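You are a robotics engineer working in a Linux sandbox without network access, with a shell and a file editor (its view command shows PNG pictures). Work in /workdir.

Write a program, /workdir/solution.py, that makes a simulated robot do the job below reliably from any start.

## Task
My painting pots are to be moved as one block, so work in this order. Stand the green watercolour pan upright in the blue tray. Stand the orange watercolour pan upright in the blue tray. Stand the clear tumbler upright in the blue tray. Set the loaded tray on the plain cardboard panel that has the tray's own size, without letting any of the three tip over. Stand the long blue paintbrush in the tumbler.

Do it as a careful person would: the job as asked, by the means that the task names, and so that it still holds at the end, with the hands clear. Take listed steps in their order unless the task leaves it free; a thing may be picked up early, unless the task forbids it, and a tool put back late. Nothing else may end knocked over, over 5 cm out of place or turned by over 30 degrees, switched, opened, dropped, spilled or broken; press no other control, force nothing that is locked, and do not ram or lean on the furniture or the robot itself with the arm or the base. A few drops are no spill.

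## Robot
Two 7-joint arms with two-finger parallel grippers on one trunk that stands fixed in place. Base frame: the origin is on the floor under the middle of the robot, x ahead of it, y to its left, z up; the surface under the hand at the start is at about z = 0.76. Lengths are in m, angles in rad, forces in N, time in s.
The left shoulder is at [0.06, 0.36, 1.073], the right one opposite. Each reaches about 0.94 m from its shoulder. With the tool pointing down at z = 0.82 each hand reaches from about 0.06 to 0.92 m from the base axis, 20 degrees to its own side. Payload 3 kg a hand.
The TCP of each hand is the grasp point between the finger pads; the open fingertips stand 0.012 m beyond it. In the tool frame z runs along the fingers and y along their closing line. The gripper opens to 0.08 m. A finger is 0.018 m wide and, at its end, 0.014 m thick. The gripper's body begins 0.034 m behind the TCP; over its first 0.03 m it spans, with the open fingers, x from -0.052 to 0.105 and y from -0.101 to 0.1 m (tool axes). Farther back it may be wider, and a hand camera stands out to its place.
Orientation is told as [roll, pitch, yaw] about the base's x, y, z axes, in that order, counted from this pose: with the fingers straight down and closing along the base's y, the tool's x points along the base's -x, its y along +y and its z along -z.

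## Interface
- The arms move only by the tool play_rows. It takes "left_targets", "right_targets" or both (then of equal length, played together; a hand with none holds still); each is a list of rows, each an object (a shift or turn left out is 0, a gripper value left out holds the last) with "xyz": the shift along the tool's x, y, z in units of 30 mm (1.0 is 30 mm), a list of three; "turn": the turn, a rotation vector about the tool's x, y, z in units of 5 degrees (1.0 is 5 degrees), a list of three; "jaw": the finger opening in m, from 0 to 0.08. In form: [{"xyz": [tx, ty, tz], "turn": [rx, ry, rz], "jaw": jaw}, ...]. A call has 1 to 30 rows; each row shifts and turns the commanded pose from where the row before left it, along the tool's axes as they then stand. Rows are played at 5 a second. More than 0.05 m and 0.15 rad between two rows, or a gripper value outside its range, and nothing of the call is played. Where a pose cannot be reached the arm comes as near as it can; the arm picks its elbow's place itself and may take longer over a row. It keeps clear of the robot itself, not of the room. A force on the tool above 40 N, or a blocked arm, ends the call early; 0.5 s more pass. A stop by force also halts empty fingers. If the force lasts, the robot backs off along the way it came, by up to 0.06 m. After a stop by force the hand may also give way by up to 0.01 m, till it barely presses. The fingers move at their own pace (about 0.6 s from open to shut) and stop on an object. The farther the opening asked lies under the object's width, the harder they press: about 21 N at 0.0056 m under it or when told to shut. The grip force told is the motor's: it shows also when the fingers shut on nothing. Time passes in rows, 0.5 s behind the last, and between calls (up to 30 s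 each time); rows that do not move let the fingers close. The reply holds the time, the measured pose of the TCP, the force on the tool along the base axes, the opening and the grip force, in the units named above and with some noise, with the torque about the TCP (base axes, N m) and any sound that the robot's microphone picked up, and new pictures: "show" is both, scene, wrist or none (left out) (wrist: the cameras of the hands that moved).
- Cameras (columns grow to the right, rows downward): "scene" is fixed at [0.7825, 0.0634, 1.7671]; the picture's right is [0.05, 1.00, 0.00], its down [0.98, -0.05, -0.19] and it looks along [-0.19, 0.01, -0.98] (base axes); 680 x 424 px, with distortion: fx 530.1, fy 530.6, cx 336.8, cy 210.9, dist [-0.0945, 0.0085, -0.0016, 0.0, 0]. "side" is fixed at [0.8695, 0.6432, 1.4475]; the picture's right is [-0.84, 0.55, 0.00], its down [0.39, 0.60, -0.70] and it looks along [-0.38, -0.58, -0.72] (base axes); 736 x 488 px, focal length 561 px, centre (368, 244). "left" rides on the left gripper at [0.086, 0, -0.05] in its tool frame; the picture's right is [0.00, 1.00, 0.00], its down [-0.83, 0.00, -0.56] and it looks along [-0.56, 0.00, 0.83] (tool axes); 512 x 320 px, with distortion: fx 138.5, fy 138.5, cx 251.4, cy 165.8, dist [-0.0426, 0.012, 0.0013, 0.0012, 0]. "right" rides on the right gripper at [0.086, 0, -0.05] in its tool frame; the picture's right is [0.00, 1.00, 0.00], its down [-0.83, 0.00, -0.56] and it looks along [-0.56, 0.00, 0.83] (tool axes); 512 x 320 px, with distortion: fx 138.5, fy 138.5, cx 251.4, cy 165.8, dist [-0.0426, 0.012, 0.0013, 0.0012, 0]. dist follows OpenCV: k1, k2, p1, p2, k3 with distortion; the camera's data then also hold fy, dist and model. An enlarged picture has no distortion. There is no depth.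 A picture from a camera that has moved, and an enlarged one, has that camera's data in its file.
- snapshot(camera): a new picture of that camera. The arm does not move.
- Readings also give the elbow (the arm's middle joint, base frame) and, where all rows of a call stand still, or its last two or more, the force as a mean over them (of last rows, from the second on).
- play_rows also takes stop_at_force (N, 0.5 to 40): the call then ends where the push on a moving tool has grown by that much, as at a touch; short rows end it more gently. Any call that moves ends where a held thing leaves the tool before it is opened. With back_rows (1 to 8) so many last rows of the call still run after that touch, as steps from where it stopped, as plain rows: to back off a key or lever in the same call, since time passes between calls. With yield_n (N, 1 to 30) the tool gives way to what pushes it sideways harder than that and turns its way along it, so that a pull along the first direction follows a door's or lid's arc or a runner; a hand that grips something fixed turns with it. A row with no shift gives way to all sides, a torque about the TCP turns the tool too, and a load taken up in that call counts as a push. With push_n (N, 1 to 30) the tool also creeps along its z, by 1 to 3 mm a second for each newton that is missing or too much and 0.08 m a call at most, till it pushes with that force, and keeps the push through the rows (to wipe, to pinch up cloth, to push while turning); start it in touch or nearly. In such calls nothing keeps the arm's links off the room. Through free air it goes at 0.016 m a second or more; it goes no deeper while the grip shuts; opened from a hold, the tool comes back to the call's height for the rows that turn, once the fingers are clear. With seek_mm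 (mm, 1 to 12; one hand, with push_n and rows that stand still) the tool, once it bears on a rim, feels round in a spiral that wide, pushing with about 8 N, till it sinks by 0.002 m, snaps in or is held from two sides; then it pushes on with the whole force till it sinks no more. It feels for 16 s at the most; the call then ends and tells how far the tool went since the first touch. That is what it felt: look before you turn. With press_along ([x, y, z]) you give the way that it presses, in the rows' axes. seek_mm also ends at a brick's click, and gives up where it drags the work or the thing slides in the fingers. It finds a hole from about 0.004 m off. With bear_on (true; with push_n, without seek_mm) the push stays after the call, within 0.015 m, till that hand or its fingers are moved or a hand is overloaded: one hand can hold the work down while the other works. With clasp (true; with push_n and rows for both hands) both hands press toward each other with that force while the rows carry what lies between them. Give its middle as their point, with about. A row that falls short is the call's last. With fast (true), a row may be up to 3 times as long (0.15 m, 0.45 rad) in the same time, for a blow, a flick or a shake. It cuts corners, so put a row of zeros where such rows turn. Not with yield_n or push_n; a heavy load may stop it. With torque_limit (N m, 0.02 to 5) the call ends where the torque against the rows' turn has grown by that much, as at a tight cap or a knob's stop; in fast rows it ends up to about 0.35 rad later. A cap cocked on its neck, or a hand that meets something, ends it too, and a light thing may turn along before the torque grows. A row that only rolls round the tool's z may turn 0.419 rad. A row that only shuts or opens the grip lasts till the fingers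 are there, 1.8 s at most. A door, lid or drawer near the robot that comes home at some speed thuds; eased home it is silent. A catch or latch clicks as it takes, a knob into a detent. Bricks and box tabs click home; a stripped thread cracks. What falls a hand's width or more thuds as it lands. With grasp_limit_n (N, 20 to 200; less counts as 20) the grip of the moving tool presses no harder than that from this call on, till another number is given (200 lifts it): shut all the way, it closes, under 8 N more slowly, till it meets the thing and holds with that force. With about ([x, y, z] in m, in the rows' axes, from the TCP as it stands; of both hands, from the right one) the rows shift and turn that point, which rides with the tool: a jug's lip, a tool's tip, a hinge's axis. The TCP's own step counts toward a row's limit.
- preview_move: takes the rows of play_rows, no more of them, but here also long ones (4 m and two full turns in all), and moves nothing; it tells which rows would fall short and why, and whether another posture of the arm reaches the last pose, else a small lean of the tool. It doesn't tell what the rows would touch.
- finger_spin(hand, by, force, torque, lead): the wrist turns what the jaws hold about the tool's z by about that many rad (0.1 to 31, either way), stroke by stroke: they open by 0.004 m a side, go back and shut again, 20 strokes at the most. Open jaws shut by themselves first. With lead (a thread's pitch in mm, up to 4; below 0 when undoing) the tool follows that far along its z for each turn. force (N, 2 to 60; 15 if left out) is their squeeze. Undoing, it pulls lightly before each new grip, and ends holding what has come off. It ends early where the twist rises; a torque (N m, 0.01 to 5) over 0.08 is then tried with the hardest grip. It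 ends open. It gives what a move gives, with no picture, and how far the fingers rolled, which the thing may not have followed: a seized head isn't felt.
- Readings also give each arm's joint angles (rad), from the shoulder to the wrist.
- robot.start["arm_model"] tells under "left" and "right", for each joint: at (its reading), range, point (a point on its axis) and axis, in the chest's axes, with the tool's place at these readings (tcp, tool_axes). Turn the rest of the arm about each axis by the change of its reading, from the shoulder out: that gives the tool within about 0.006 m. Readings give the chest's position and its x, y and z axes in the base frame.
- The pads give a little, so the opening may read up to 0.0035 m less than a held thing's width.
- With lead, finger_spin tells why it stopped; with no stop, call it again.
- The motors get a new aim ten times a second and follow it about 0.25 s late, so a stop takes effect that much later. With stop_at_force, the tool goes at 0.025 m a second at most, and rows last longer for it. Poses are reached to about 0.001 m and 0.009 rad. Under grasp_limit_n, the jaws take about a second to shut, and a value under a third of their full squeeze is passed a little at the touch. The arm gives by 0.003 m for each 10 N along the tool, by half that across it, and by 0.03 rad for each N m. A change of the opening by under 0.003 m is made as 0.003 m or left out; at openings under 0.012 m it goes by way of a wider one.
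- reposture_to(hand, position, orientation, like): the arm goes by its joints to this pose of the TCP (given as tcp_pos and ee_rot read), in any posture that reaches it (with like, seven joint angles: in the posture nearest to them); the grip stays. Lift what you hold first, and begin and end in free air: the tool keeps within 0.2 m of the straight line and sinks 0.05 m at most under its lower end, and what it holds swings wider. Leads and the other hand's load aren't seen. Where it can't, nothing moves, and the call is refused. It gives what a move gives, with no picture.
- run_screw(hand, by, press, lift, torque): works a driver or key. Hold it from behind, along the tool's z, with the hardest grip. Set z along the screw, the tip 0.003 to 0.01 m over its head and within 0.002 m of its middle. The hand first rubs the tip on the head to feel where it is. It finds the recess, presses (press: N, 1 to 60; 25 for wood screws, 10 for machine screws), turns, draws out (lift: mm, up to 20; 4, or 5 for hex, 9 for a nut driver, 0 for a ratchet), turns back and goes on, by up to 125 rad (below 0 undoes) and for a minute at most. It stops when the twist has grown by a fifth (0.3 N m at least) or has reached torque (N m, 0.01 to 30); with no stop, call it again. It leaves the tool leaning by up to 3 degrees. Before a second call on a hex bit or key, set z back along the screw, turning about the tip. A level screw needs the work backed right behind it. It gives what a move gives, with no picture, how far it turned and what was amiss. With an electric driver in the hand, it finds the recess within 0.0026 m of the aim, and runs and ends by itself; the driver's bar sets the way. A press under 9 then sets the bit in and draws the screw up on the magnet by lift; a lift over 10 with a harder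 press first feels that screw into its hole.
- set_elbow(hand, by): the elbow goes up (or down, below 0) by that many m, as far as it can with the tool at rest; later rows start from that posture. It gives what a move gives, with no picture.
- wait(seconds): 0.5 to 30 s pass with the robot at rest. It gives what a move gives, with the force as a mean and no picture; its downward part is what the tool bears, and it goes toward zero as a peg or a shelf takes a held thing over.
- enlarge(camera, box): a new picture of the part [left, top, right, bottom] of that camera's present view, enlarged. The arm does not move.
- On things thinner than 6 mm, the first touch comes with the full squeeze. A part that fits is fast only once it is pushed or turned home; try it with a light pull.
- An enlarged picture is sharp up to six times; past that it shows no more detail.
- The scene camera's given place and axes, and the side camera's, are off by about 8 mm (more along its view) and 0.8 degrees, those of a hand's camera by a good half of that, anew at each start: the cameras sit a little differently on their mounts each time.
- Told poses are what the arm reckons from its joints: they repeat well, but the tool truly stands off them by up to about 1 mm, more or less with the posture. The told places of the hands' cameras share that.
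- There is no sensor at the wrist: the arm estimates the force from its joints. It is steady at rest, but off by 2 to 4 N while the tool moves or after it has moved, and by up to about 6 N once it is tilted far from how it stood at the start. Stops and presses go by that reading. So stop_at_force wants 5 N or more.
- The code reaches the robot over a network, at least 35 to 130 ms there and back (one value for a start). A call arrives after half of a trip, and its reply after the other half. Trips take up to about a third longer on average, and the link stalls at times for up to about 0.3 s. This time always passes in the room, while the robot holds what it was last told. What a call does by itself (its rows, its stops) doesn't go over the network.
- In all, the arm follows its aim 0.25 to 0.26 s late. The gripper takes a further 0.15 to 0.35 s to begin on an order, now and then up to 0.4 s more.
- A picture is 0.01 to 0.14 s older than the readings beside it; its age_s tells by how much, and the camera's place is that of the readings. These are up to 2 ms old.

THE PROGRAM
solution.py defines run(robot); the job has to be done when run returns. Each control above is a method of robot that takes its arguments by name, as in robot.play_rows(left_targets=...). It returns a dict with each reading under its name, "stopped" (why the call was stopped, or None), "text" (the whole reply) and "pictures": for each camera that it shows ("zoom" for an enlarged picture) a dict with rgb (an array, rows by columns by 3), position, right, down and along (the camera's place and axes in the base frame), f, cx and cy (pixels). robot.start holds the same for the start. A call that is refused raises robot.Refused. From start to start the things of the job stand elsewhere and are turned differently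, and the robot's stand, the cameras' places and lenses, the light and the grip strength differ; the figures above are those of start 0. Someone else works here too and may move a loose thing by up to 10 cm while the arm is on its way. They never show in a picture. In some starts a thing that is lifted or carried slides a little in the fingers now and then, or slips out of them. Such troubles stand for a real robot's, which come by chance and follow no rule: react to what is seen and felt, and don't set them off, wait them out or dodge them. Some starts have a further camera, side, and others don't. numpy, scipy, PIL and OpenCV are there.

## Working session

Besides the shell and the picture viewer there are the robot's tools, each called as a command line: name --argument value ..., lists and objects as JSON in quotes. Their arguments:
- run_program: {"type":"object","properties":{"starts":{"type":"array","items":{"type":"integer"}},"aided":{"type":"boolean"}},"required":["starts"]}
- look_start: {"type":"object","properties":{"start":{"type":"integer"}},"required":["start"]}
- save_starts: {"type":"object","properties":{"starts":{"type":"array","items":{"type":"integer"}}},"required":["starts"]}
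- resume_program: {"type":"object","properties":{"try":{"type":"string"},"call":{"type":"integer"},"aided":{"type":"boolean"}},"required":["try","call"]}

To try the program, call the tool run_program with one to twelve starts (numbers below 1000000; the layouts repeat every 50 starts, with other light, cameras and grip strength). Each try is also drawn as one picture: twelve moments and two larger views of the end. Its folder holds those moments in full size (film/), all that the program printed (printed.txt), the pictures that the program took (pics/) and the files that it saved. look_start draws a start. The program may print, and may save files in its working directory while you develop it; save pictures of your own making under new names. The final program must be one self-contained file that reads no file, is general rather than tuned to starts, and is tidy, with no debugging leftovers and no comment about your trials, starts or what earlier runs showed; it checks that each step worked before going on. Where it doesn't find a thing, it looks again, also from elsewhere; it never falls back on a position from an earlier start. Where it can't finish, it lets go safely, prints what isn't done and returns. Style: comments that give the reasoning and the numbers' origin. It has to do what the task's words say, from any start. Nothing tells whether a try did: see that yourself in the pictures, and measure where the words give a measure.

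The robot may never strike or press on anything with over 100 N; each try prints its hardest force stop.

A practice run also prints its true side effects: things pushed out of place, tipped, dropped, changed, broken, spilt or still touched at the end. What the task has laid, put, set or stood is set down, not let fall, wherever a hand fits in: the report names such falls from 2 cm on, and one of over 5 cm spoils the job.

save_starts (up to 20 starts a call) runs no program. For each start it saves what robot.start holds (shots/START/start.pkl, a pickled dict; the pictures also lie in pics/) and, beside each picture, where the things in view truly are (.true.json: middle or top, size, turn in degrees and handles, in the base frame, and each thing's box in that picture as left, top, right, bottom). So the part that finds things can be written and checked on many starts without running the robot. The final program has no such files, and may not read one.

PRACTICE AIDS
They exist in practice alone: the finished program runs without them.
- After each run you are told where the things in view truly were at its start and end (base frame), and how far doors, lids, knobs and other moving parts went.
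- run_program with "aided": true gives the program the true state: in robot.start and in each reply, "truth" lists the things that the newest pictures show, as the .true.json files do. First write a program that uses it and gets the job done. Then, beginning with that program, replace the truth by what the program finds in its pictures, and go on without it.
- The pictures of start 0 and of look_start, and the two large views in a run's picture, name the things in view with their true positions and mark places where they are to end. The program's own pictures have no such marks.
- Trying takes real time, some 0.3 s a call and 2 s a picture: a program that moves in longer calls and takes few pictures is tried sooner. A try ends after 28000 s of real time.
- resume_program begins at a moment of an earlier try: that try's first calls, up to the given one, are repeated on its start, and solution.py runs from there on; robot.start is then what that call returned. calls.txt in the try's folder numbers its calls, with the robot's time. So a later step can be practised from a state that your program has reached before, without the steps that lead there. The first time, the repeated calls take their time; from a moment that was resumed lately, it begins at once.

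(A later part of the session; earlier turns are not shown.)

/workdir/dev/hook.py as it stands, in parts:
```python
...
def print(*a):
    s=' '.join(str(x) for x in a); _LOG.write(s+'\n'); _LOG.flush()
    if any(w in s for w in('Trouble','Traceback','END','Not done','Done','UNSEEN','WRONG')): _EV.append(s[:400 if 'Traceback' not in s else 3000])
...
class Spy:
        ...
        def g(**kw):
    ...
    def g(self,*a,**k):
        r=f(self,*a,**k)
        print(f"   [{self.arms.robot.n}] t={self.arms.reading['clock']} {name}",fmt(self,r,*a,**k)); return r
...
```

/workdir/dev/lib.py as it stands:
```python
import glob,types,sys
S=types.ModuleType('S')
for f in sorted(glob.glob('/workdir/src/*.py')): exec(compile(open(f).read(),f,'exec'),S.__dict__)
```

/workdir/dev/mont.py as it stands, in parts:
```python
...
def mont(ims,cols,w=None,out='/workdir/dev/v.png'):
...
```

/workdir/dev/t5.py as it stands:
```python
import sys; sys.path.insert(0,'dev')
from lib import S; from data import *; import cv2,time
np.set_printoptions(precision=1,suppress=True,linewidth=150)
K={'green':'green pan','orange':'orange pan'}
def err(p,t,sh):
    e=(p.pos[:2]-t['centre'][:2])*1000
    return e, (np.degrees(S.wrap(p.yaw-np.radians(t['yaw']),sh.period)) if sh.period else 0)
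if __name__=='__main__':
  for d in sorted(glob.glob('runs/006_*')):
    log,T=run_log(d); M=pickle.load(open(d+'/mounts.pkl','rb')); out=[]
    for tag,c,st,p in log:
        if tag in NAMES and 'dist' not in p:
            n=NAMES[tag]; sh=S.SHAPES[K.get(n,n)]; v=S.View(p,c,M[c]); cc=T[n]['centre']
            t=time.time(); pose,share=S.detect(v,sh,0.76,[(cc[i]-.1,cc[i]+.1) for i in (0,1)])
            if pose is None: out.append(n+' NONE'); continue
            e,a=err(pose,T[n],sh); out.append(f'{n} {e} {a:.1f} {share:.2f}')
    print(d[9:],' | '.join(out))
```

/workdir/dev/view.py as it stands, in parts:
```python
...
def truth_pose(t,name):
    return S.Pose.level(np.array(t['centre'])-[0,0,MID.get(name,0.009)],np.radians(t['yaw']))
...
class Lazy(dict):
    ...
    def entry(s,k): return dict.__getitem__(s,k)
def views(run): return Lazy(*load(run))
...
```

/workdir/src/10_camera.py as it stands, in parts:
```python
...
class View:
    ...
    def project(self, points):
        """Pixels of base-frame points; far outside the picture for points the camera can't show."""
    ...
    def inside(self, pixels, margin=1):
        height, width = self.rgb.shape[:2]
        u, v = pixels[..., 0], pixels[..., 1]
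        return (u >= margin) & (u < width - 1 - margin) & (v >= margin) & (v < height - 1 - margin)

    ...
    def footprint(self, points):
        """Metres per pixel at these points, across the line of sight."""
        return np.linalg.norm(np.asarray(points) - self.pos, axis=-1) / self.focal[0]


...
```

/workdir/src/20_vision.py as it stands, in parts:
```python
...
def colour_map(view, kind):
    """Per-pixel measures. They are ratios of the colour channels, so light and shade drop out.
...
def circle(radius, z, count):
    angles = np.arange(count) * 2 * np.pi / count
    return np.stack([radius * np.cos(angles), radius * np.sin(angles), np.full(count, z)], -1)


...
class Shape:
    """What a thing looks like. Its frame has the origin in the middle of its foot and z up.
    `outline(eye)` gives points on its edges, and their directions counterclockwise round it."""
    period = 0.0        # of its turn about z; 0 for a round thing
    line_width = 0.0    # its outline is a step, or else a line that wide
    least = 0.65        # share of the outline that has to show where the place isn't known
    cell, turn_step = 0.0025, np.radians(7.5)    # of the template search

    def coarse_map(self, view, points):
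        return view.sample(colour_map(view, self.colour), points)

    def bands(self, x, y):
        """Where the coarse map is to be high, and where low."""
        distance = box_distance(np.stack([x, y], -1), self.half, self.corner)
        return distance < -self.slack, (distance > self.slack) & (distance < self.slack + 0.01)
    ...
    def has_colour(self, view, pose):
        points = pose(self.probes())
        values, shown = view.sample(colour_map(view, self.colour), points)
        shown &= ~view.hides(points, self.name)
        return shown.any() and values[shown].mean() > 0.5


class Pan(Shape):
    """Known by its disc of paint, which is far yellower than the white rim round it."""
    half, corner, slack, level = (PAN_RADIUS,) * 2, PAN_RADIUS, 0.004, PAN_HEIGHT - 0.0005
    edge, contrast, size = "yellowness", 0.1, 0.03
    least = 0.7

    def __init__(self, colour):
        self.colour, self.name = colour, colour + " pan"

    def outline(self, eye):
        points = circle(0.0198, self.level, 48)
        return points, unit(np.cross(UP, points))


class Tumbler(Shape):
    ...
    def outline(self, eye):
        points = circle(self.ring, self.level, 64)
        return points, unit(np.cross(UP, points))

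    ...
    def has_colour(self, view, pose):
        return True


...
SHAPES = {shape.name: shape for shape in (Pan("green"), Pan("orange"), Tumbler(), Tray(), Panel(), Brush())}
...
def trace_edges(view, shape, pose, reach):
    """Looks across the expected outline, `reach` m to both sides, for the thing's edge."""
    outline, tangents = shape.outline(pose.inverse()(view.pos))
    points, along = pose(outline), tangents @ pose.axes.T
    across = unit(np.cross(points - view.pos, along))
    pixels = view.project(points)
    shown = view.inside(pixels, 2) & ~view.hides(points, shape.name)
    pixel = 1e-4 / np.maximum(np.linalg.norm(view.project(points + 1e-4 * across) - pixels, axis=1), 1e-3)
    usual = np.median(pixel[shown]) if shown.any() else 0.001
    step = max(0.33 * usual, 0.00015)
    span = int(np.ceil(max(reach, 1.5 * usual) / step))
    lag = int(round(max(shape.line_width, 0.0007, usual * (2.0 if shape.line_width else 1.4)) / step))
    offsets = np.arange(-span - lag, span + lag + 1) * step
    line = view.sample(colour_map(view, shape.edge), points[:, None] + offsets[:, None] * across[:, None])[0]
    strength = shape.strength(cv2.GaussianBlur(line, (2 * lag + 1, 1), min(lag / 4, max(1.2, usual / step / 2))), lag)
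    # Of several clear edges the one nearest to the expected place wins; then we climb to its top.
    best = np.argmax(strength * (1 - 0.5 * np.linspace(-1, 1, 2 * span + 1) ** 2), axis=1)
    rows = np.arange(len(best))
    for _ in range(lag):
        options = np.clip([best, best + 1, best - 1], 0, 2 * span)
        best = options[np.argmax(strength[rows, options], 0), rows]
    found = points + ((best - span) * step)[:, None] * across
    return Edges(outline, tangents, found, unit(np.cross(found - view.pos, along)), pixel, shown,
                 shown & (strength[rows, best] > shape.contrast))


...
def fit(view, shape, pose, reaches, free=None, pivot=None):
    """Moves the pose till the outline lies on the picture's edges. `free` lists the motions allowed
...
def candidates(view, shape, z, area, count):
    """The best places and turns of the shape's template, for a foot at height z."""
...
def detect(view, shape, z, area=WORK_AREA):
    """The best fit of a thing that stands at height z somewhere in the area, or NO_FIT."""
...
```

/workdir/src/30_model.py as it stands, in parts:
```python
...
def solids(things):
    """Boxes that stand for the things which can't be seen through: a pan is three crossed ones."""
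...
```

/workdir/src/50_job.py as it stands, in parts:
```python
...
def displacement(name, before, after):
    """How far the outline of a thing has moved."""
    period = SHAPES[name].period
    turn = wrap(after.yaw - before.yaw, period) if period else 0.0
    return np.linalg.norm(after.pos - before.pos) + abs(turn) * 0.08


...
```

```bash
cd /workdir && sed -n 90,130p runs/011_start2/dev.txt | cut -c1-170; python3 dev/view.py 4 011_start2:139,141,144,167,168,169,170
```

```text
      [167] held brush: centre in tool [-15.7   0.    8.7] yaw -75.0 tilt 65 z [0.874, 1.083]
   [167] t=270.3 follow slid=False at [ 0.617 -0.18   0.996] gap 0.008
      [168] held brush: centre in tool [-15.7   0.    8.7] yaw -75.0 tilt 65 z [0.874, 1.083]
      [168] MISS tumbler reach 0.015
      [169] held brush: centre in tool [-15.7   0.    8.7] yaw -75.0 tilt 65 z [0.874, 1.083]
      [169] MISS tumbler reach 0.12
   [169] t=270.3 look right tumbler False 
Trouble: the tumbler isn't where it should be
   [174] t=287.7 release 
Now finding the tumbler
      [176] truth brush: [0.617, -0.181, 0.978] -75.0 -> [0.557, 0.117, 0.765] -69.0 tilt 0
   [176] t=290.1 look right tumbler True err [ 0.3 -1.8]
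Now finding the brush
   [179] t=299.4 look left brush True err [ 0.  -0.4] 0.5deg
Now standing the brush in the tumbler
   [182] t=308.5 look right brush True err [ 0.7 -0.9] 0.3deg
      [188] held brush: centre in tool [-14.7   0.1   9.3] yaw -69.0 tilt 1 z [0.76, 0.77]
      [190] held brush: centre in tool [-14.6  -0.2   9.8] yaw -69.0 tilt 0 z [0.784, 0.794]
   [190] t=317.5 follow slid=False at [0.563 0.102 0.799] gap 0.008
   [190] t=317.5 take brush right cost 0.0 yaw 1.95,0.00->1.83,1.13 gap 0.008
      [193] held brush: centre in tool [-14.8  -0.2   9.4] yaw -75.0 tilt 65 z [0.873, 1.081]
   [193] t=323.2 follow slid=False at [ 0.617 -0.18   0.994] gap 0.008
      [194] held brush: centre in tool [-14.8  -0.2   9.4] yaw -75.0 tilt 65 z [0.873, 1.081]
      [194] MISS tumbler reach 0.015
      [195] held brush: centre in tool [-14.7  -1.1   9.6] yaw -75.0 tilt 65 z [0.873, 1.081]
      [195] MISS tumbler reach 0.12
   [195] t=323.2 look right tumbler False 
Trouble: the tumbler isn't where it should be
   [200] t=340.6 release 
Now finding the tumbler
      [202] truth brush: [0.619, -0.182, 0.977] -75.0 -> [0.557, 0.118, 0.765] -69.0 tilt 0
   [202] t=343.0 look right tumbler True err [ 0.4 -1.9]
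Now finding the brush
   [205] t=352.3 look left brush True err [-0.4 -0.6] 0.4deg
Now standing the brush in the tumbler
   [208] t=361.5 look right brush True err [-0.1 -0.8] 0.2deg
      [214] held brush: centre in tool [-15.5  -0.    8.3] yaw -69.0 tilt 1 z [0.76, 0.77]
      [216] held brush: centre in tool [-15.7  -0.6   8.8] yaw -69.0 tilt 1 z [0.785, 0.796]
   [216] t=370.5 follow slid=False at [0.561 0.104 0.799] gap 0.008
   [216] t=370.5 take brush right cost 0.0 yaw 1.95,0.00->1.83,1.13 gap 0.008
      [219] held brush: centre in tool [-13.5   0.6   9.1] yaw -75.0 tilt 65 z [0.877, 1.086]Traceback (most recent call last):
  File "/workdir/dev/view.py", line 40, in <module>
    v,e=V[int(k) if k.isdigit() else k]
        ~^^^^^^^^^^^^^^^^^^^^^^^^^^^^^^
  File "/workdir/dev/view.py", line 16, in __getitem__
    e=dict.__getitem__(s,k); v=S.View(e[2],e[1],s.m[e[1]],{})
KeyError: 170
```

View /workdir/dev/v.png

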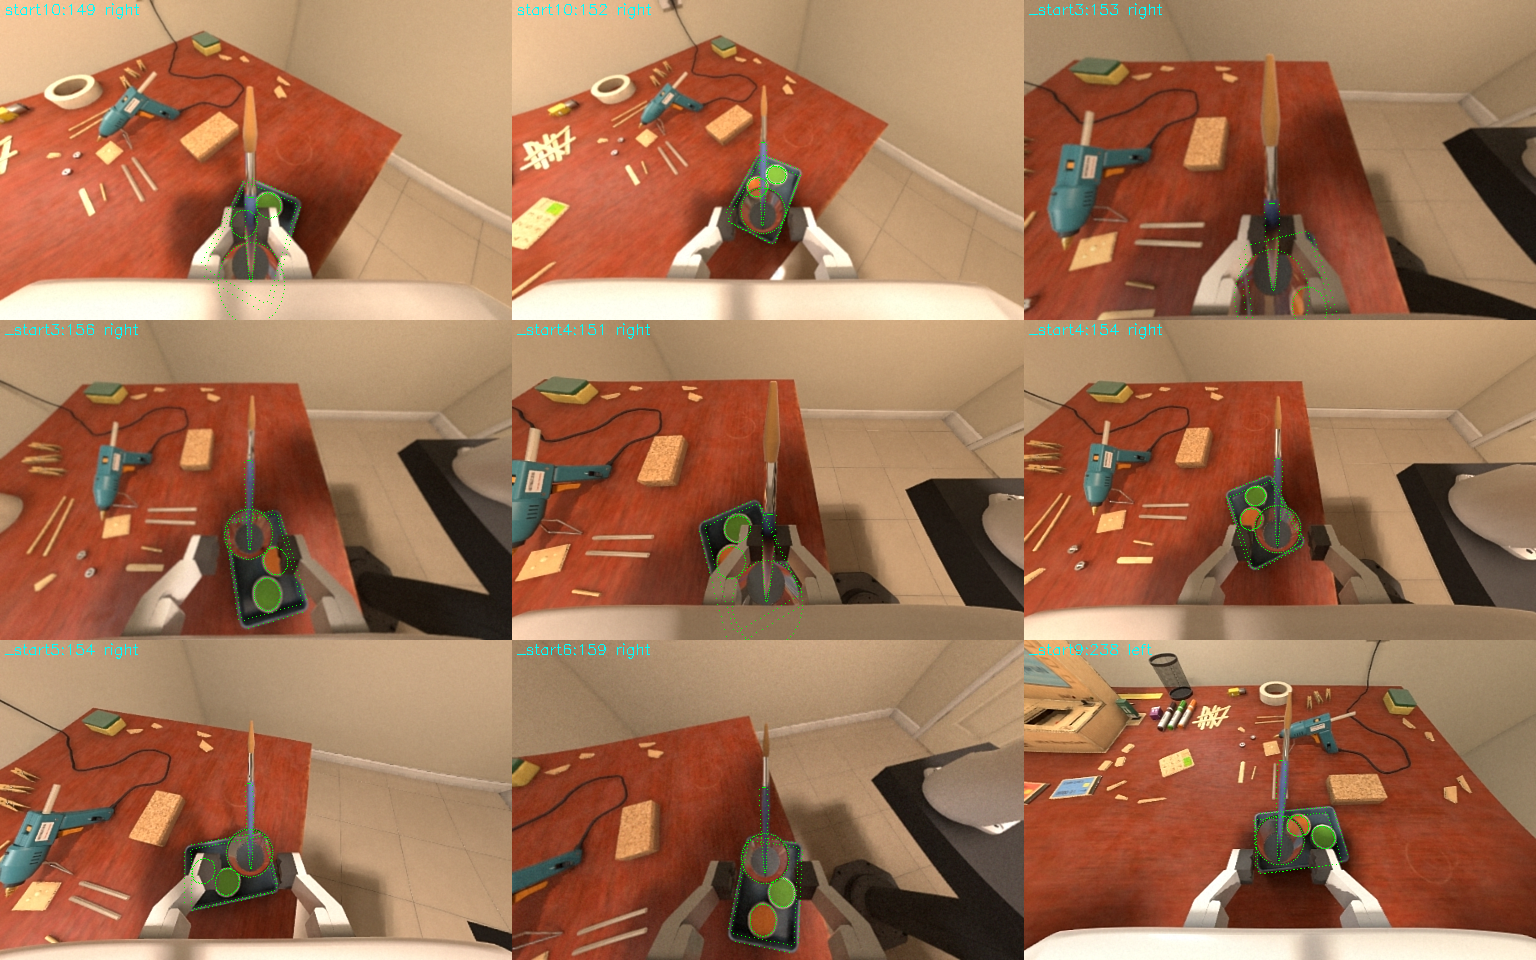

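```bash
cd /workdir && python3 dev/view.py 3 011_start2:139,141,144,167,168,169
```

```text
(no output)
```

View /workdir/dev/v.png

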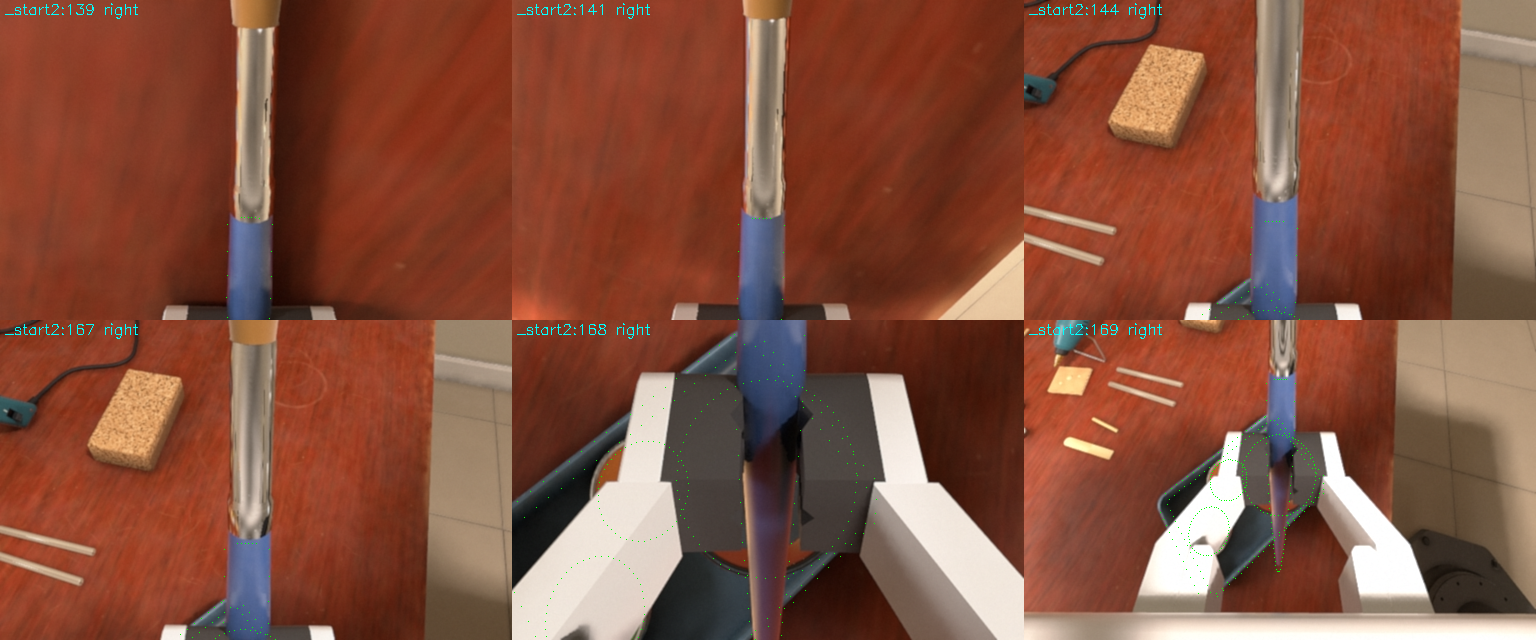

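```bash
cd /workdir && for s in 2 3 4 5; do echo == $s; grep -E "held brush|Trouble: the brush" runs/011_start$s/dev.txt | awk '{$1=$1};1' | sed 's/held brush: centre in tool//' | cut -c1-60 | awk '!/MISS/' | uniq -f1 | paste - - - | head -14; done; grep -hE "MISS|WRONG|UNSEEN|STOPPED|SOUND|Trouble" runs/011_start*/dev.txt | grep -v "tumbler reach" | grep -v "tumbler isn't"; grep -h "survey\|agreeing" runs/011_*/dev.txt | cut -c1-330
```

```text
== 2
[139]  [-15.7 0. 8.2] yaw -68.0 tilt 3 z [0.76, 0.77]	[141]  [-15.1 0.1 8.1] yaw -68.0 tilt 2 z [0.785, 0.796]	[144]  [-12.4 -0.1 9.3] yaw -74.0 tilt 65 z [0.877, 1.086]
Trouble: the brush has slid	[163]  [-15.4 -0.6 8.8] yaw -68.0 tilt 2 z [0.76, 0.77]	[165]  [-14.9 0.2 9.4] yaw -68.0 tilt 2 z [0.783, 0.795]
[167]  [-15.7 0. 8.7] yaw -75.0 tilt 65 z [0.874, 1.083]	[188]  [-14.7 0.1 9.3] yaw -69.0 tilt 1 z [0.76, 0.77]	[190]  [-14.6 -0.2 9.8] yaw -69.0 tilt 0 z [0.784, 0.794]
[193]  [-14.8 -0.2 9.4] yaw -75.0 tilt 65 z [0.873, 1.081]	[195]  [-14.7 -1.1 9.6] yaw -75.0 tilt 65 z [0.873, 1.081]	[214]  [-15.5 -0. 8.3] yaw -69.0 tilt 1 z [0.76, 0.77]
[216]  [-15.7 -0.6 8.8] yaw -69.0 tilt 1 z [0.785, 0.796]	[219]  [-13.5 0.6 9.1] yaw -75.0 tilt 65 z [0.877, 1.086]	Trouble: the brush has slid
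[236]  [-14.8 -0.3 8.4] yaw -68.0 tilt 3 z [0.76, 0.77]	[238]  [-15.7 0.3 8. ] yaw -68.0 tilt 3 z [0.786, 0.796]	[241]  [-15.1 -0. 8.5] yaw -75.0 tilt 65 z [0.874, 1.081]
[242]  [-16. -0. 8.9] yaw -75.0 tilt 65 z [0.874, 1.081]	[262]  [-15.1 0.1 8.6] yaw -69.0 tilt 0 z [0.76, 0.77]	[264]  [-15. -0.2 8.5] yaw -68.0 tilt 0 z [0.786, 0.796]
[267]  [-15.2 0.7 8.8] yaw -74.0 tilt 65 z [0.874, 1.082]	[268]  [-15.1 -0.3 9.1] yaw -74.0 tilt 65 z [0.874, 1.082]	[288]  [-15.9 -0.3 8.8] yaw -69.0 tilt 2 z [0.76, 0.77]
[290]  [-15.8 0.2 9.3] yaw -69.0 tilt 2 z [0.784, 0.796]	[293]  [-15.9 0.1 9.5] yaw -74.0 tilt 65 z [0.873, 1.081]	[312]  [-14.9 0.1 8.6] yaw -68.0 tilt 0 z [0.76, 0.77]
[314]  [-15.3 0.4 9.2] yaw -68.0 tilt 1 z [0.784, 0.796]	[317]  [-14.8 -0. 9.2] yaw -74.0 tilt 66 z [0.874, 1.082]	[318]  [-14.8 -0. 9.2] yaw -74.0 tilt 65 z [0.873, 1.082]
== 3
[135]  [-13.7 0.3 9.1] yaw -88.0 tilt 3 z [0.76, 0.77]	[137]  [-13.6 -0.4 9.2] yaw -88.0 tilt 2 z [0.785, 0.796]	[140]  [-12.9 0. 8.9] yaw -90.0 tilt 65 z [0.875, 1.082]
[142]  [-12.9 0. 8.9] yaw -90.0 tilt 65 z [0.875, 1.083]	[162]  [-13.5 -0.2 9.1] yaw -88.0 tilt 3 z [0.76, 0.77]	[164]  [-13.6 -0.1 9.1] yaw -88.0 tilt 3 z [0.785, 0.795]
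[167]  [-14.1 -0.3 9.1] yaw -90.0 tilt 65 z [0.874, 1.082]	[188]  [-14.1 -0.3 8.8] yaw -87.0 tilt 1 z [0.76, 0.77]	[190]  [-13.8 0.4 8.9] yaw -87.0 tilt 1 z [0.785, 0.795]
[193]  [-14.1 0. 9.3] yaw -91.0 tilt 65 z [0.875, 1.083]	[212]  [-14. 0.3 8.8] yaw -87.0 tilt 1 z [0.76, 0.77]	[214]  [-14.3 0. 9.1] yaw -87.0 tilt 1 z [0.785, 0.795]
[218]  [-13.9 -0.1 8.6] yaw -89.0 tilt 65 z [0.875, 1.083]	[237]  [-13.2 -0.5 8.7] yaw -87.0 tilt 4 z [0.76, 0.77]	[239]  [-13.6 0.2 8.6] yaw -87.0 tilt 3 z [0.785, 0.795]
[242]  [-12.9 -0.6 9. ] yaw -89.0 tilt 65 z [0.875, 1.083]	[262]  [-14. 0.4 9.1] yaw -87.0 tilt 0 z [0.76, 0.77]	[264]  [-13.8 -0.3 9.6] yaw -86.0 tilt 0 z [0.784, 0.794]
[267]  [-14. -0.3 9.2] yaw -90.0 tilt 65 z [0.874, 1.082]	[288]  [-13.6 -0.1 9.2] yaw -87.0 tilt 3 z [0.76, 0.77]	[290]  [-13.4 -0.2 9.9] yaw -87.0 tilt 2 z [0.784, 0.795]
[293]  [-13.4 -0.2 9.6] yaw -90.0 tilt 65 z [0.874, 1.082]	[315]  [-14.4 -0.2 8.6] yaw -86.0 tilt 4 z [0.76, 0.77]	[317]  [-14.6 0.3 8.5] yaw -86.0 tilt 3 z [0.785, 0.797]
[319]  [-13.8 0.3 9. ] yaw -90.0 tilt 66 z [0.875, 1.084]	[321]  [-14.2 0.3 8.1] yaw -90.0 tilt 66 z [0.875, 1.084]	
== 4
[127]  [-14.2 0.6 8.7] yaw -90.0 tilt 3 z [0.76, 0.77]	[129]  [-14.3 -0. 8.4] yaw -90.0 tilt 3 z [0.784, 0.796]	[132]  [-14. 0.4 8.3] yaw -90.0 tilt 65 z [0.875, 1.084]
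[151]  [-13.7 0.4 8.9] yaw -90.0 tilt 5 z [0.76, 0.77]	[153]  [-13.6 0.1 8.8] yaw -90.0 tilt 4 z [0.784, 0.796]	[156]  [-12.7 0.1 8.6] yaw -89.0 tilt 65 z [0.876, 1.084]
[175]  [-13.9 0.2 8.8] yaw -90.0 tilt 2 z [0.76, 0.77]	[177]  [-13.7 0.1 9.2] yaw -90.0 tilt 2 z [0.785, 0.795]	[180]  [-14.3 0.4 8.4] yaw -90.0 tilt 65 z [0.875, 1.083]
[200]  [-13.5 0.2 8.8] yaw -89.0 tilt 3 z [0.76, 0.77]	[202]  [-13.7 0. 8.6] yaw -89.0 tilt 3 z [0.783, 0.796]	[204]  [-13.8 0.2 9.5] yaw -89.0 tilt 65 z [0.876, 1.085]
[224]  [-14. -0. 8.9] yaw -89.0 tilt 2 z [0.76, 0.77]	[226]  [-13.7 0.3 9.4] yaw -89.0 tilt 2 z [0.785, 0.796]	[228]  [-14.7 -0. 8.4] yaw -90.0 tilt 65 z [0.876, 1.085]
[230]  [-14.7 -0. 8.4] yaw -90.0 tilt 65 z [0.876, 1.084]	[247]  [-13.6 0.4 9.4] yaw -89.0 tilt 1 z [0.76, 0.77]	[249]  [-13.9 0.1 9.8] yaw -89.0 tilt 1 z [0.784, 0.794]
[251]  [-13.8 0.2 8.8] yaw -90.0 tilt 65 z [0.875, 1.083]	[271]  [-14.1 0.3 8.4] yaw -89.0 tilt 2 z [0.76, 0.77]	[273]  [-14. -0.8 8.5] yaw -89.0 tilt 2 z [0.785, 0.795]
[276]  [-13.6 0.2 8.5] yaw -90.0 tilt 65 z [0.876, 1.084]	[295]  [-14.1 0.4 8.6] yaw -88.0 tilt 4 z [0.76, 0.77]	[297]  [-14.4 -0.1 8.8] yaw -88.0 tilt 4 z [0.785, 0.795]
[300]  [-14.4 -0.4 8.4] yaw -89.0 tilt 65 z [0.876, 1.084]		
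== 5
[133]  [-15.8 -0. 8.9] yaw -70.0 tilt 1 z [0.76, 0.77]	[135]  [-15.4 -0.2 9.3] yaw -70.0 tilt 1 z [0.785, 0.795]	[138]  [-15.3 -0.4 8.8] yaw -74.0 tilt 65 z [0.874, 1.082]
[139]  [-15.3 -0.4 8.8] yaw -75.0 tilt 65 z [0.874, 1.082]	[157]  [-15.9 -0.3 8.6] yaw -70.0 tilt 1 z [0.76, 0.77]	[159]  [-16.2 -0. 8.3] yaw -70.0 tilt 1 z [0.784, 0.796]
[162]  [-15.9 -0. 8.8] yaw -75.0 tilt 65 z [0.875, 1.084]	[181]  [-15.3 0.5 8.3] yaw -70.0 tilt 1 z [0.76, 0.77]	[183]  [-16.2 0.8 9. ] yaw -70.0 tilt 1 z [0.785, 0.795]
[187]  [-15. -0.3 8.1] yaw -75.0 tilt 65 z [0.876, 1.084]	[188]  [-15.4 -0.5 7.3] yaw -75.0 tilt 65 z [0.876, 1.084]	[206]  [-15.6 0.5 7.9] yaw -70.0 tilt 0 z [0.76, 0.77]
[208]  [-15.6 -0.4 7.9] yaw -70.0 tilt 1 z [0.785, 0.796]	[211]  [-15.2 0.1 7.6] yaw -75.0 tilt 65 z [0.876, 1.084]	[230]  [-14.7 0.2 9. ] yaw -70.0 tilt 1 z [0.76, 0.77]
[232]  [-15.5 0. 9.6] yaw -69.0 tilt 1 z [0.784, 0.795]	[235]  [-15.2 0. 8.4] yaw -74.0 tilt 65 z [0.874, 1.082]	[254]  [-15.2 0.3 9.1] yaw -70.0 tilt 1 z [0.76, 0.77]
[256]  [-15.2 -0.4 9.3] yaw -70.0 tilt 1 z [0.783, 0.795]	[260]  [-14.5 0.1 8.7] yaw -75.0 tilt 65 z [0.875, 1.084]	[261]  [-15.4 0.1 9.1] yaw -75.0 tilt 65 z [0.875, 1.084]
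[262]  [-14.5 0.1 8.7] yaw -75.0 tilt 65 z [0.875, 1.084]	[279]  [-14.7 0.4 8.8] yaw -69.0 tilt 2 z [0.76, 0.77]	[281]  [-15.2 -0.1 8.3] yaw -69.0 tilt 2 z [0.783, 0.796]
[283]  [-14.8 0. 8.3] yaw -74.0 tilt 65 z [0.874, 1.083]	[303]  [-15.4 0.5 9.2] yaw -69.0 tilt 2 z [0.76, 0.77]	[305]  [-15. -0.2 10. ] yaw -69.0 tilt 1 z [0.784, 0.794]
[308]  [-15.3 -0.3 9. ] yaw -75.0 tilt 65 z [0.874, 1.083]	[309]  [-14. 0. 9.5] yaw -75.0 tilt 65 z [0.874, 1.083]	
Trouble: the brush has slid
Trouble: the brush has slid
      [60] t=109.8 STOPPED: stopped in row 3 (right hand): the force on the tool changed by as much as was asked; the commanded pose now lies on the row's line, as far along as the tool got {'right_tcp_pos': [0.6361, 0.0861, 0.7839], 'right_wrist_force': [0.6, 0.6, -1.3], 'right_finger_gap': 0.0424, 'right_grip_force': 39.9}
      [151] UNSEEN SLIDE brush [-0.4 -0.3 -0.1] tilt 5
      [256] t=414.3 STOPPED: stopped in row 13 (right hand): the force on the tool changed by as much as was asked; the commanded pose now lies on the row's line, as far along as the tool got {'right_tcp_pos': [0.5072, -0.0155, 0.7741], 'right_wrist_force': [0.1, 0.4, 0.8], 'right_finger_gap': 0.0076, 'right_grip_force': 39.7}
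agreeing {'left': 2408, 'right': 2217, 'scene': 1103, 'side': 781}
   [14] t=30.1 survey {'green pan': 'err [ 0.2 -1.6]', 'tumbler': 'err [-0.8 -0.3]', 'tray': 'err [ 0.4 -2.4] -0.3deg', 'panel': 'err [ 0.  -0.4] -0.6deg', 'brush': 'err [ 0.3 -0.3] -0.8deg'}
agreeing {'left': 1936, 'right': 1686, 'scene': 678, 'side': 948}
   [14] t=30.4 survey {'tumbler': 'err [0.2 1. ]', 'tray': 'err [-0.3 -1.4] -0.2deg', 'panel': 'err [-0.   0.5] -0.2deg', 'brush': 'err [-0.1  1.4] -0.2deg'}
agreeing {'left': 1839, 'right': 2164, 'scene': 842, 'side': 798}
   [14] t=30.3 survey {'green pan': 'err [-0.6 -0.5]', 'orange pan': 'err [ 0.1 -0.3]', 'tumbler': 'err [-0.1  0.1]', 'tray': 'err [1.5 4. ] 0.9deg', 'panel': 'err [1.3 0.9] 0.1deg', 'brush': 'err [ 1.2 -1. ] -0.4deg'}
agreeing {'left': 2445, 'right': 2435, 'scene': 1163, 'side': 1019}
   [14] t=29.3 survey {'tumbler': 'err [ 1.1 -3.2]', 'tray': 'err [ 2.8 -3.5] 0.2deg', 'panel': 'err [ 3.4 -1.5] 0.3deg', 'brush': 'err [ 0.3 -1.9] -0.2deg'}
```

```bash
cd /workdir && cat dev/t6.py; cat dev/lib.py; cat dev/t7.py
```

```text
import sys; sys.path.insert(0,'dev')
from t5 import *
from collections import Counter
from multiprocessing import Pool
cv2.setNumThreads(1)
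def job(a):
    kind,i=a; out=[]
    if kind=='s':
        pics,T=start_pics(i); views=[(f'{i}{c}',c,S.View(p,c,np.zeros(6),{})) for c,p in pics.items()]
    else:
        log,T=run_log(i); M=pickle.load(open(i+'/mounts.pkl','rb'))
        views=[(f'{i[14:]}:{k}{c}',tag+('w' if c!='scene' else ''),S.View(p,c,M[c],{})) for k,(tag,c,st,p) in enumerate(log) if tag in('cal','park','mid')]
    for tag,c,v in views:
        for n in ('green','orange','tumbler','tray','panel','brush'):
            if n not in T: continue
            sh=S.SHAPES[K.get(n,n)]; t=time.time(); pose,share,_=S.detect(v,sh,0.76); dt=time.time()-t
            if pose is None: out.append((tag,c,n,'none',0,dt)); continue
            e,a=err(pose,T[n],sh)
            ok=np.linalg.norm(e)<(45 if kind=='s' else 6) and abs(a)<5
            out.append((tag,c,n,'ok' if ok else f'BAD {pose.pos[:2]*1000} e{e} a{a:.0f}',share,dt))
    return out
if __name__=='__main__':
    res=sum(Pool(2).map(job,[('s',i) for i in range(30)]+[('r',d) for d in sorted(glob.glob('runs/006_*'))]),[])
    pickle.dump(res,open('dev/t6.pkl','wb'))
    for n in ('green','orange','tumbler','tray','panel','brush'):
        print(n,'time %.2f'%np.mean([r[5] for r in res if r[2]==n]),{c:'%d/%d'%(sum(r[3]=='ok' for r in res if r[2]==n and r[1]==c),sum(1 for r in res if r[2]==n and r[1]==c)) for c in ('scene','side','left','right','park','mid','calw')})
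    for r in res:
        if r[3].startswith('BAD'): print(r[0],r[2],r[3],round(r[4],2))
import glob,types,sys
S=types.ModuleType('S')
for f in sorted(glob.glob('/workdir/src/*.py')): exec(compile(open(f).read(),f,'exec'),S.__dict__)
import sys; sys.path.insert(0,'dev')
from lib import S; from data import *; import time
K={'green':'green pan','orange':'orange pan'}
def things_of(T):
    return {K.get(n,n):S.Pose.level([t['centre'][0],t['centre'][1],0.76],np.radians(t['yaw'])) for n,t in T.items()}
PAN={9:(0.688,-0.287,96),12:(0.708,-0.469,-136),26:(0.619,-0.43,-66),11:(0.58,-0.35,30)}
def start_things(i):
    _,T=start_pics(i); th=things_of(T)
    if 'panel' not in th: x,y,a=PAN[i]; th['panel']=S.Pose.level([x,y,0.76],np.radians(a))
    return th
if __name__=='__main__':
    t=time.time()
    for g,s,p in S.layouts(())[::4]: print(round(g,1),{k:np.round(v*1000,1).tolist() for k,v in s.items()},np.round(p,4))
    print(time.time()-t)
    for i in range(30):
        th=start_things(i); t=time.time(); c,b=S.loading_plan(th,[]); t1=time.time()-t
        msg=''
        if b:
            st=dict(th,**{p:S.slot_pose(th['tray'],b[p]) for p in S.POTS})
            w=S.transfers('tray',st,S.panel_goals(th['panel']))[0]
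            st=S.after_move(st,'tray',w.goal)
            B=S.transfers('brush',st,S.brush_goals(st['tumbler']))
            msg=f'tray {w.hand} {w.cost:.1f} yaw {w.pick.yaw:.1f}->{w.place.yaw:.1f} | brush '+(f'{B[0].hand} {B[0].cost:.1f} {B[0].pick.yaw:.1f},{B[0].pick.tilt:.1f}->{B[0].place.yaw:.1f},{B[0].place.tilt:.2f}' if B else 'NONE')
        print(i,round(c,1),b and [np.round(v*1000).astype(int).tolist() for v in b.values()],round(t1,1),msg,round(time.time()-t-t1,1))
```

```bash
cd /workdir && cat > dev/t13.py <<'EOF'
import sys,glob; sys.path.insert(0,'/workdir/dev')
from view import *
from multiprocessing import Pool
cv2.setNumThreads(1)
names=sys.argv[2].split(',')
def job(run):
    V=views(run); out=[]
    for k in [k for k in V if isinstance(k,str) or k<=14]:
        v,e=V[k]; v.solids={a:b for a,b in v.solids.items() if a=='hand'}
        T=V.entry(max(k for k in V if not isinstance(k,str) and k<=14))[3]
        for n in names:
            if n not in T: continue
            t=truth_pose(T[n],n); sh=S.SHAPES[n]
            vis=v.inside(v.project(t.pos[None]))[0]
            f=S.detect(v,sh,0.76); g=S.fit(v,sh,t,(0.005,0.0025,0.003,0.002))
            cands=S.candidates(v,sh,0.76,S.WORK_AREA,5)
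            near=min([np.linalg.norm(c.pos-t.pos) for c in cands],default=9)
            out.append((run,k,n,vis,None if f.pose is None else S.displacement(n,t,f.pose),f.share,g.share,g.firm,near,float(v.footprint(t.pos)),bool(sh.has_colour(v,t))))
    return out
runs=[d.split('/')[-1] for p in sys.argv[1].split(',') for d in sorted(glob.glob('/workdir/runs/'+p))]
res=sum(Pool(2).map(job,runs),[])
for r in runs:
    for n in names:
        R=[x for x in res if x[0]==r and x[2]==n]
        ok=[x for x in R if x[4] is not None and x[4]<0.008]; bad=[x for x in R if x[4] is not None and x[4]>=0.008]
        print(r,n,'ok',len(ok),'bad',[(x[1],round(x[4],3),round(x[5],2)) for x in bad],'| missed with cand:',[(x[1],round(x[6],2),x[10],round(x[9]*1000,1)) for x in R if x[4] is None and x[8]<0.01], '| no cand near',[(x[1],round(x[6],2),round(x[9]*1000,1)) for x in R if x[4] is None and x[8]>=0.01 and x[3] and x[9]<0.0025])
EOF
python3 dev/t13.py '011_*,010_start[3-6]' 'green pan,orange pan' | cut -c1-260
```

```text
011_start2 green pan ok 2 bad [] | missed with cand: [('scene', np.float64(0.5), True, 2.2), (3, np.float64(0.46), True, 2.6)] | no cand near []
011_start2 orange pan ok 0 bad [] | missed with cand: [('scene', np.float64(0.42), True, 2.2), ('left', np.float64(0.38), True, 2.9), ('side', np.float64(0.6), True, 1.3), (3, np.float64(0.46), True, 2.2)] | no cand near []
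011_start3 green pan ok 0 bad [] | missed with cand: [('scene', np.float64(0.46), True, 2.8), ('left', np.float64(0.44), True, 2.6), ('side', np.float64(0.48), True, 1.3), (3, np.float64(0.4), True, 2.6), (5, np.float64(0.58), True, 2.1)] | no cand near []
011_start3 orange pan ok 0 bad [] | missed with cand: [('scene', np.float64(0.4), True, 2.9), ('left', np.float64(0.44), True, 2.2), ('side', np.float64(0.42), True, 1.4), (3, np.float64(0.4), True, 2.7)] | no cand near []
011_start4 green pan ok 1 bad [] | missed with cand: [('left', np.float64(0.48), True, 2.1), (3, np.float64(0.46), True, 2.3)] | no cand near []
011_start4 orange pan ok 1 bad [] | missed with cand: [('scene', np.float64(0.4), True, 3.3), ('left', np.float64(0.4), True, 2.2), ('side', np.float64(0.46), True, 1.3), (3, np.float64(0.62), True, 1.8), (7, np.float64(0.46), True, 2.0)] | no cand near []
011_start5 green pan ok 0 bad [] | missed with cand: [('scene', np.float64(0.48), True, 2.7), ('left', np.float64(0.48), True, 2.7), ('side', np.float64(0.48), True, 2.7), (3, np.float64(0.56), True, 2.4), (5, np.float64(0.42), True, 2.2), (7, np.float64(0.46)
011_start5 orange pan ok 0 bad [] | missed with cand: [('scene', np.float64(0.4), True, 2.8), ('left', np.float64(0.42), True, 2.5), (3, np.float64(0.4), True, 2.1), (5, np.float64(0.6), True, 1.7)] | no cand near []
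010_start3 green pan ok 0 bad [] | missed with cand: [('scene', np.float64(0.46), True, 2.8), ('left', np.float64(0.46), True, 2.6), ('side', np.float64(0.48), True, 1.3), (3, np.float64(0.4), True, 2.6), (5, np.float64(0.65), True, 2.1)] | no cand near []
010_start3 orange pan ok 0 bad [] | missed with cand: [('scene', np.float64(0.4), True, 2.9), ('left', np.float64(0.44), True, 2.2), ('side', np.float64(0.38), True, 1.4), (3, np.float64(0.4), True, 2.7)] | no cand near []
010_start4 green pan ok 1 bad [] | missed with cand: [('left', np.float64(0.48), True, 2.1), (3, np.float64(0.4), True, 2.3)] | no cand near []
010_start4 orange pan ok 1 bad [] | missed with cand: [('scene', np.float64(0.38), True, 3.3), ('left', np.float64(0.44), True, 2.2), ('side', np.float64(0.52), True, 1.3), (3, np.float64(0.58), True, 1.8), (7, np.float64(0.46), True, 2.0)] | no cand near []
010_start5 green pan ok 0 bad [] | missed with cand: [('scene', np.float64(0.48), True, 2.7), ('left', np.float64(0.42), True, 2.7), ('side', np.float64(0.48), True, 2.7), (3, np.float64(0.5), True, 2.4), (5, np.float64(0.46), True, 2.2), (7, np.float64(0.44),
010_start5 orange pan ok 0 bad [] | missed with cand: [('scene', np.float64(0.4), True, 2.8), ('left', np.float64(0.44), True, 2.5), (3, np.float64(0.4), True, 2.1), (5, np.float64(0.6), True, 1.7)] | no cand near []
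010_start6 green pan ok 2 bad [] | missed with cand: [('scene', np.float64(0.46), True, 3.2), ('left', np.float64(0.48), True, 2.3), (3, np.float64(0.5), True, 2.3)] | no cand near []
010_start6 orange pan ok 2 bad [] | missed with cand: [('scene', np.float64(0.42), True, 3.1), ('left', np.float64(0.58), True, 2.2), (3, np.float64(0.54), True, 2.0)] | no cand near []
```

```bash
cd /workdir && cat > dev/t14.py <<'EOF'
import sys; sys.path.insert(0,'/workdir/dev')
from view import *
ims=[]
for run,k,n in [('011_start3','scene','green pan'),('011_start3','side','orange pan'),('011_start3',3,'orange pan'),('011_start3',5,'green pan'),('011_start5',5,'orange pan'),('011_start2','side','orange pan'),('011_start2',20,'orange pan'),('011_start2',22,'green pan')]:
    V=views(run); v,e=V[k]; t=truth_pose(V.entry(14)[3][n],n)
    c=v.project(t(np.array([[0,0,0.009]])))[0]; r=int(0.035/v.footprint(t.pos))+2
    im=v.rgb[...,::-1].astype(np.uint8); y=S.colour_map(v,'yellowness')
    for I in (im,cv2.cvtColor(np.clip(y*200,0,255).astype(np.uint8),cv2.COLOR_GRAY2BGR)):
        M=np.array([[128/r,0,128-c[0]*128/r],[0,128/r,128-c[1]*128/r]]); w=cv2.warpAffine(I,M,(256,256),flags=cv2.INTER_NEAREST)
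        for u in v.project(t(S.SHAPES[n].outline(0)[0]))[::3]: cv2.circle(w,tuple(int(x) for x in M@[*u,1]),1,(255,0,255),-1)
        ims.append(w)
mont(ims,4,256)
EOF
python3 dev/t14.py
```

```text
(no output)
```

View /workdir/dev/v.png

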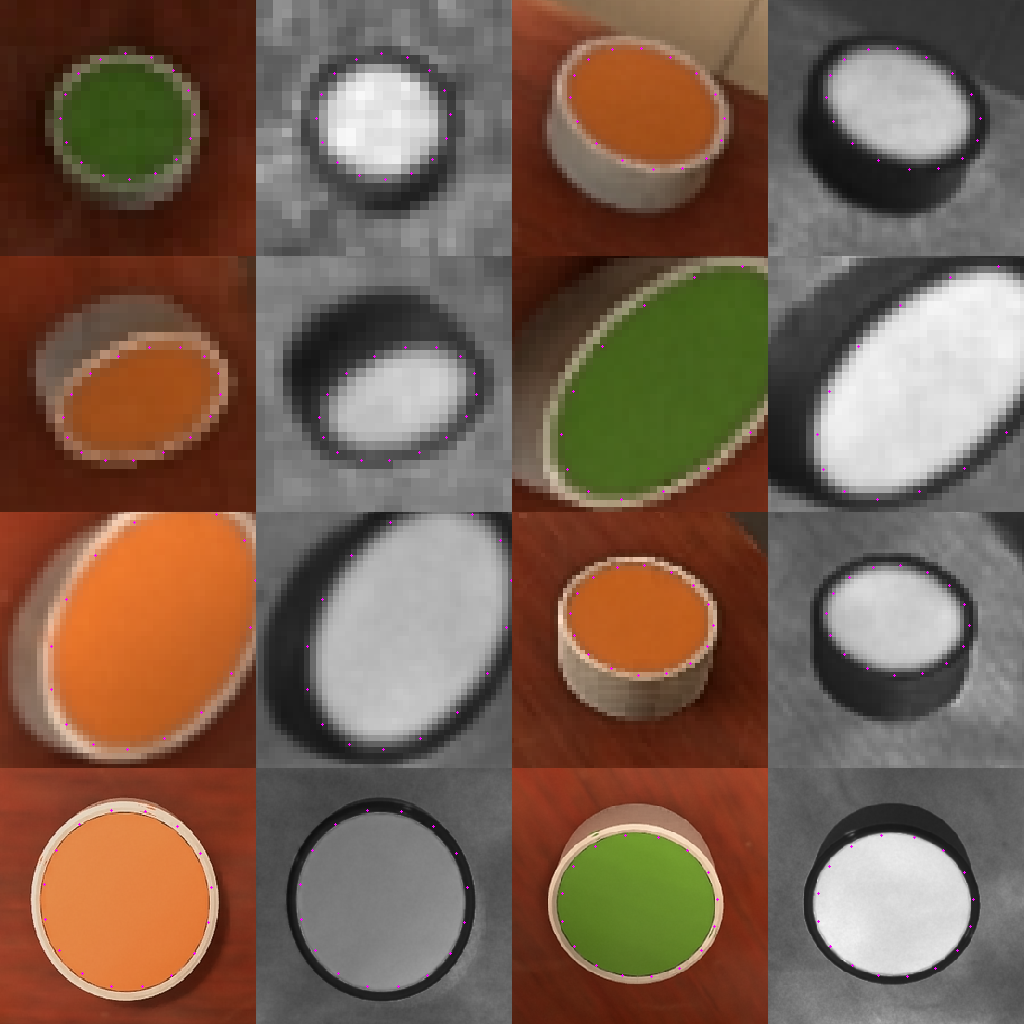

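```bash
cd /workdir && python3 - <<'EOF'
import re
p='src/20_vision.py'; s=open(p).read()
s=s.replace("""    line_width = 0.0    # its outline is a step, or else a line that wide
""","""    line_width = 0.0    # its outline is a step, or else a line that wide
    bleed = 0.0         # pixels by which blur moves that step inward
""")
s=s.replace("""    edge, contrast, size = "yellowness", 0.1, 0.03
    least = 0.7
""","""    edge, contrast, size = "yellowness", 0.1, 0.03
    least, bleed = 0.7, 0.8
""")
s=s.replace("circle(0.0198, self.level, 48)","circle(0.02, self.level, 48)")
s=s.replace("found = points + ((best - span) * step)[:, None] * across","found = points + ((best - span) * step + shape.bleed * pixel)[:, None] * across")
open(p,'w').write(s)
EOF
python3 dev/t13.py '011_*,010_start*' 'green pan,orange pan' | sed 's/np.float64//g' | cut -c1-200
```

```text
011_start2 green pan ok 4 bad [] | missed with cand: [] | no cand near []
011_start2 orange pan ok 4 bad [] | missed with cand: [] | no cand near []
011_start3 green pan ok 5 bad [] | missed with cand: [] | no cand near []
011_start3 orange pan ok 4 bad [] | missed with cand: [] | no cand near []
011_start4 green pan ok 3 bad [] | missed with cand: [] | no cand near []
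011_start4 orange pan ok 6 bad [] | missed with cand: [] | no cand near []
011_start5 green pan ok 6 bad [] | missed with cand: [] | no cand near []
011_start5 orange pan ok 4 bad [] | missed with cand: [] | no cand near []
010_start10 green pan ok 6 bad [] | missed with cand: [] | no cand near []
010_start10 orange pan ok 6 bad [] | missed with cand: [] | no cand near []
010_start11 green pan ok 4 bad [] | missed with cand: [] | no cand near []
010_start11 orange pan ok 6 bad [] | missed with cand: [] | no cand near []
010_start12 green pan ok 4 bad [] | missed with cand: [] | no cand near []
010_start12 orange pan ok 4 bad [] | missed with cand: [] | no cand near []
010_start3 green pan ok 5 bad [] | missed with cand: [] | no cand near []
010_start3 orange pan ok 4 bad [] | missed with cand: [] | no cand near []
010_start4 green pan ok 3 bad [] | missed with cand: [] | no cand near []
010_start4 orange pan ok 6 bad [] | missed with cand: [] | no cand near []
010_start5 green pan ok 6 bad [] | missed with cand: [] | no cand near []
010_start5 orange pan ok 4 bad [] | missed with cand: [] | no cand near []
010_start6 green pan ok 5 bad [] | missed with cand: [] | no cand near []
010_start6 orange pan ok 5 bad [] | missed with cand: [] | no cand near []
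010_start7 green pan ok 6 bad [] | missed with cand: [] | no cand near []
010_start7 orange pan ok 5 bad [] | missed with cand: [] | no cand near []
010_start8 green pan ok 5 bad [] | missed with cand: [] | no cand near []
010_start8 orange pan ok 5 bad [] | missed with cand: [] | no cand near []
010_start9 green pan ok 2 bad [] | missed with cand: [] | no cand near []
010_start9 orange pan ok 5 bad [] | missed with cand: [] | no cand near []
```

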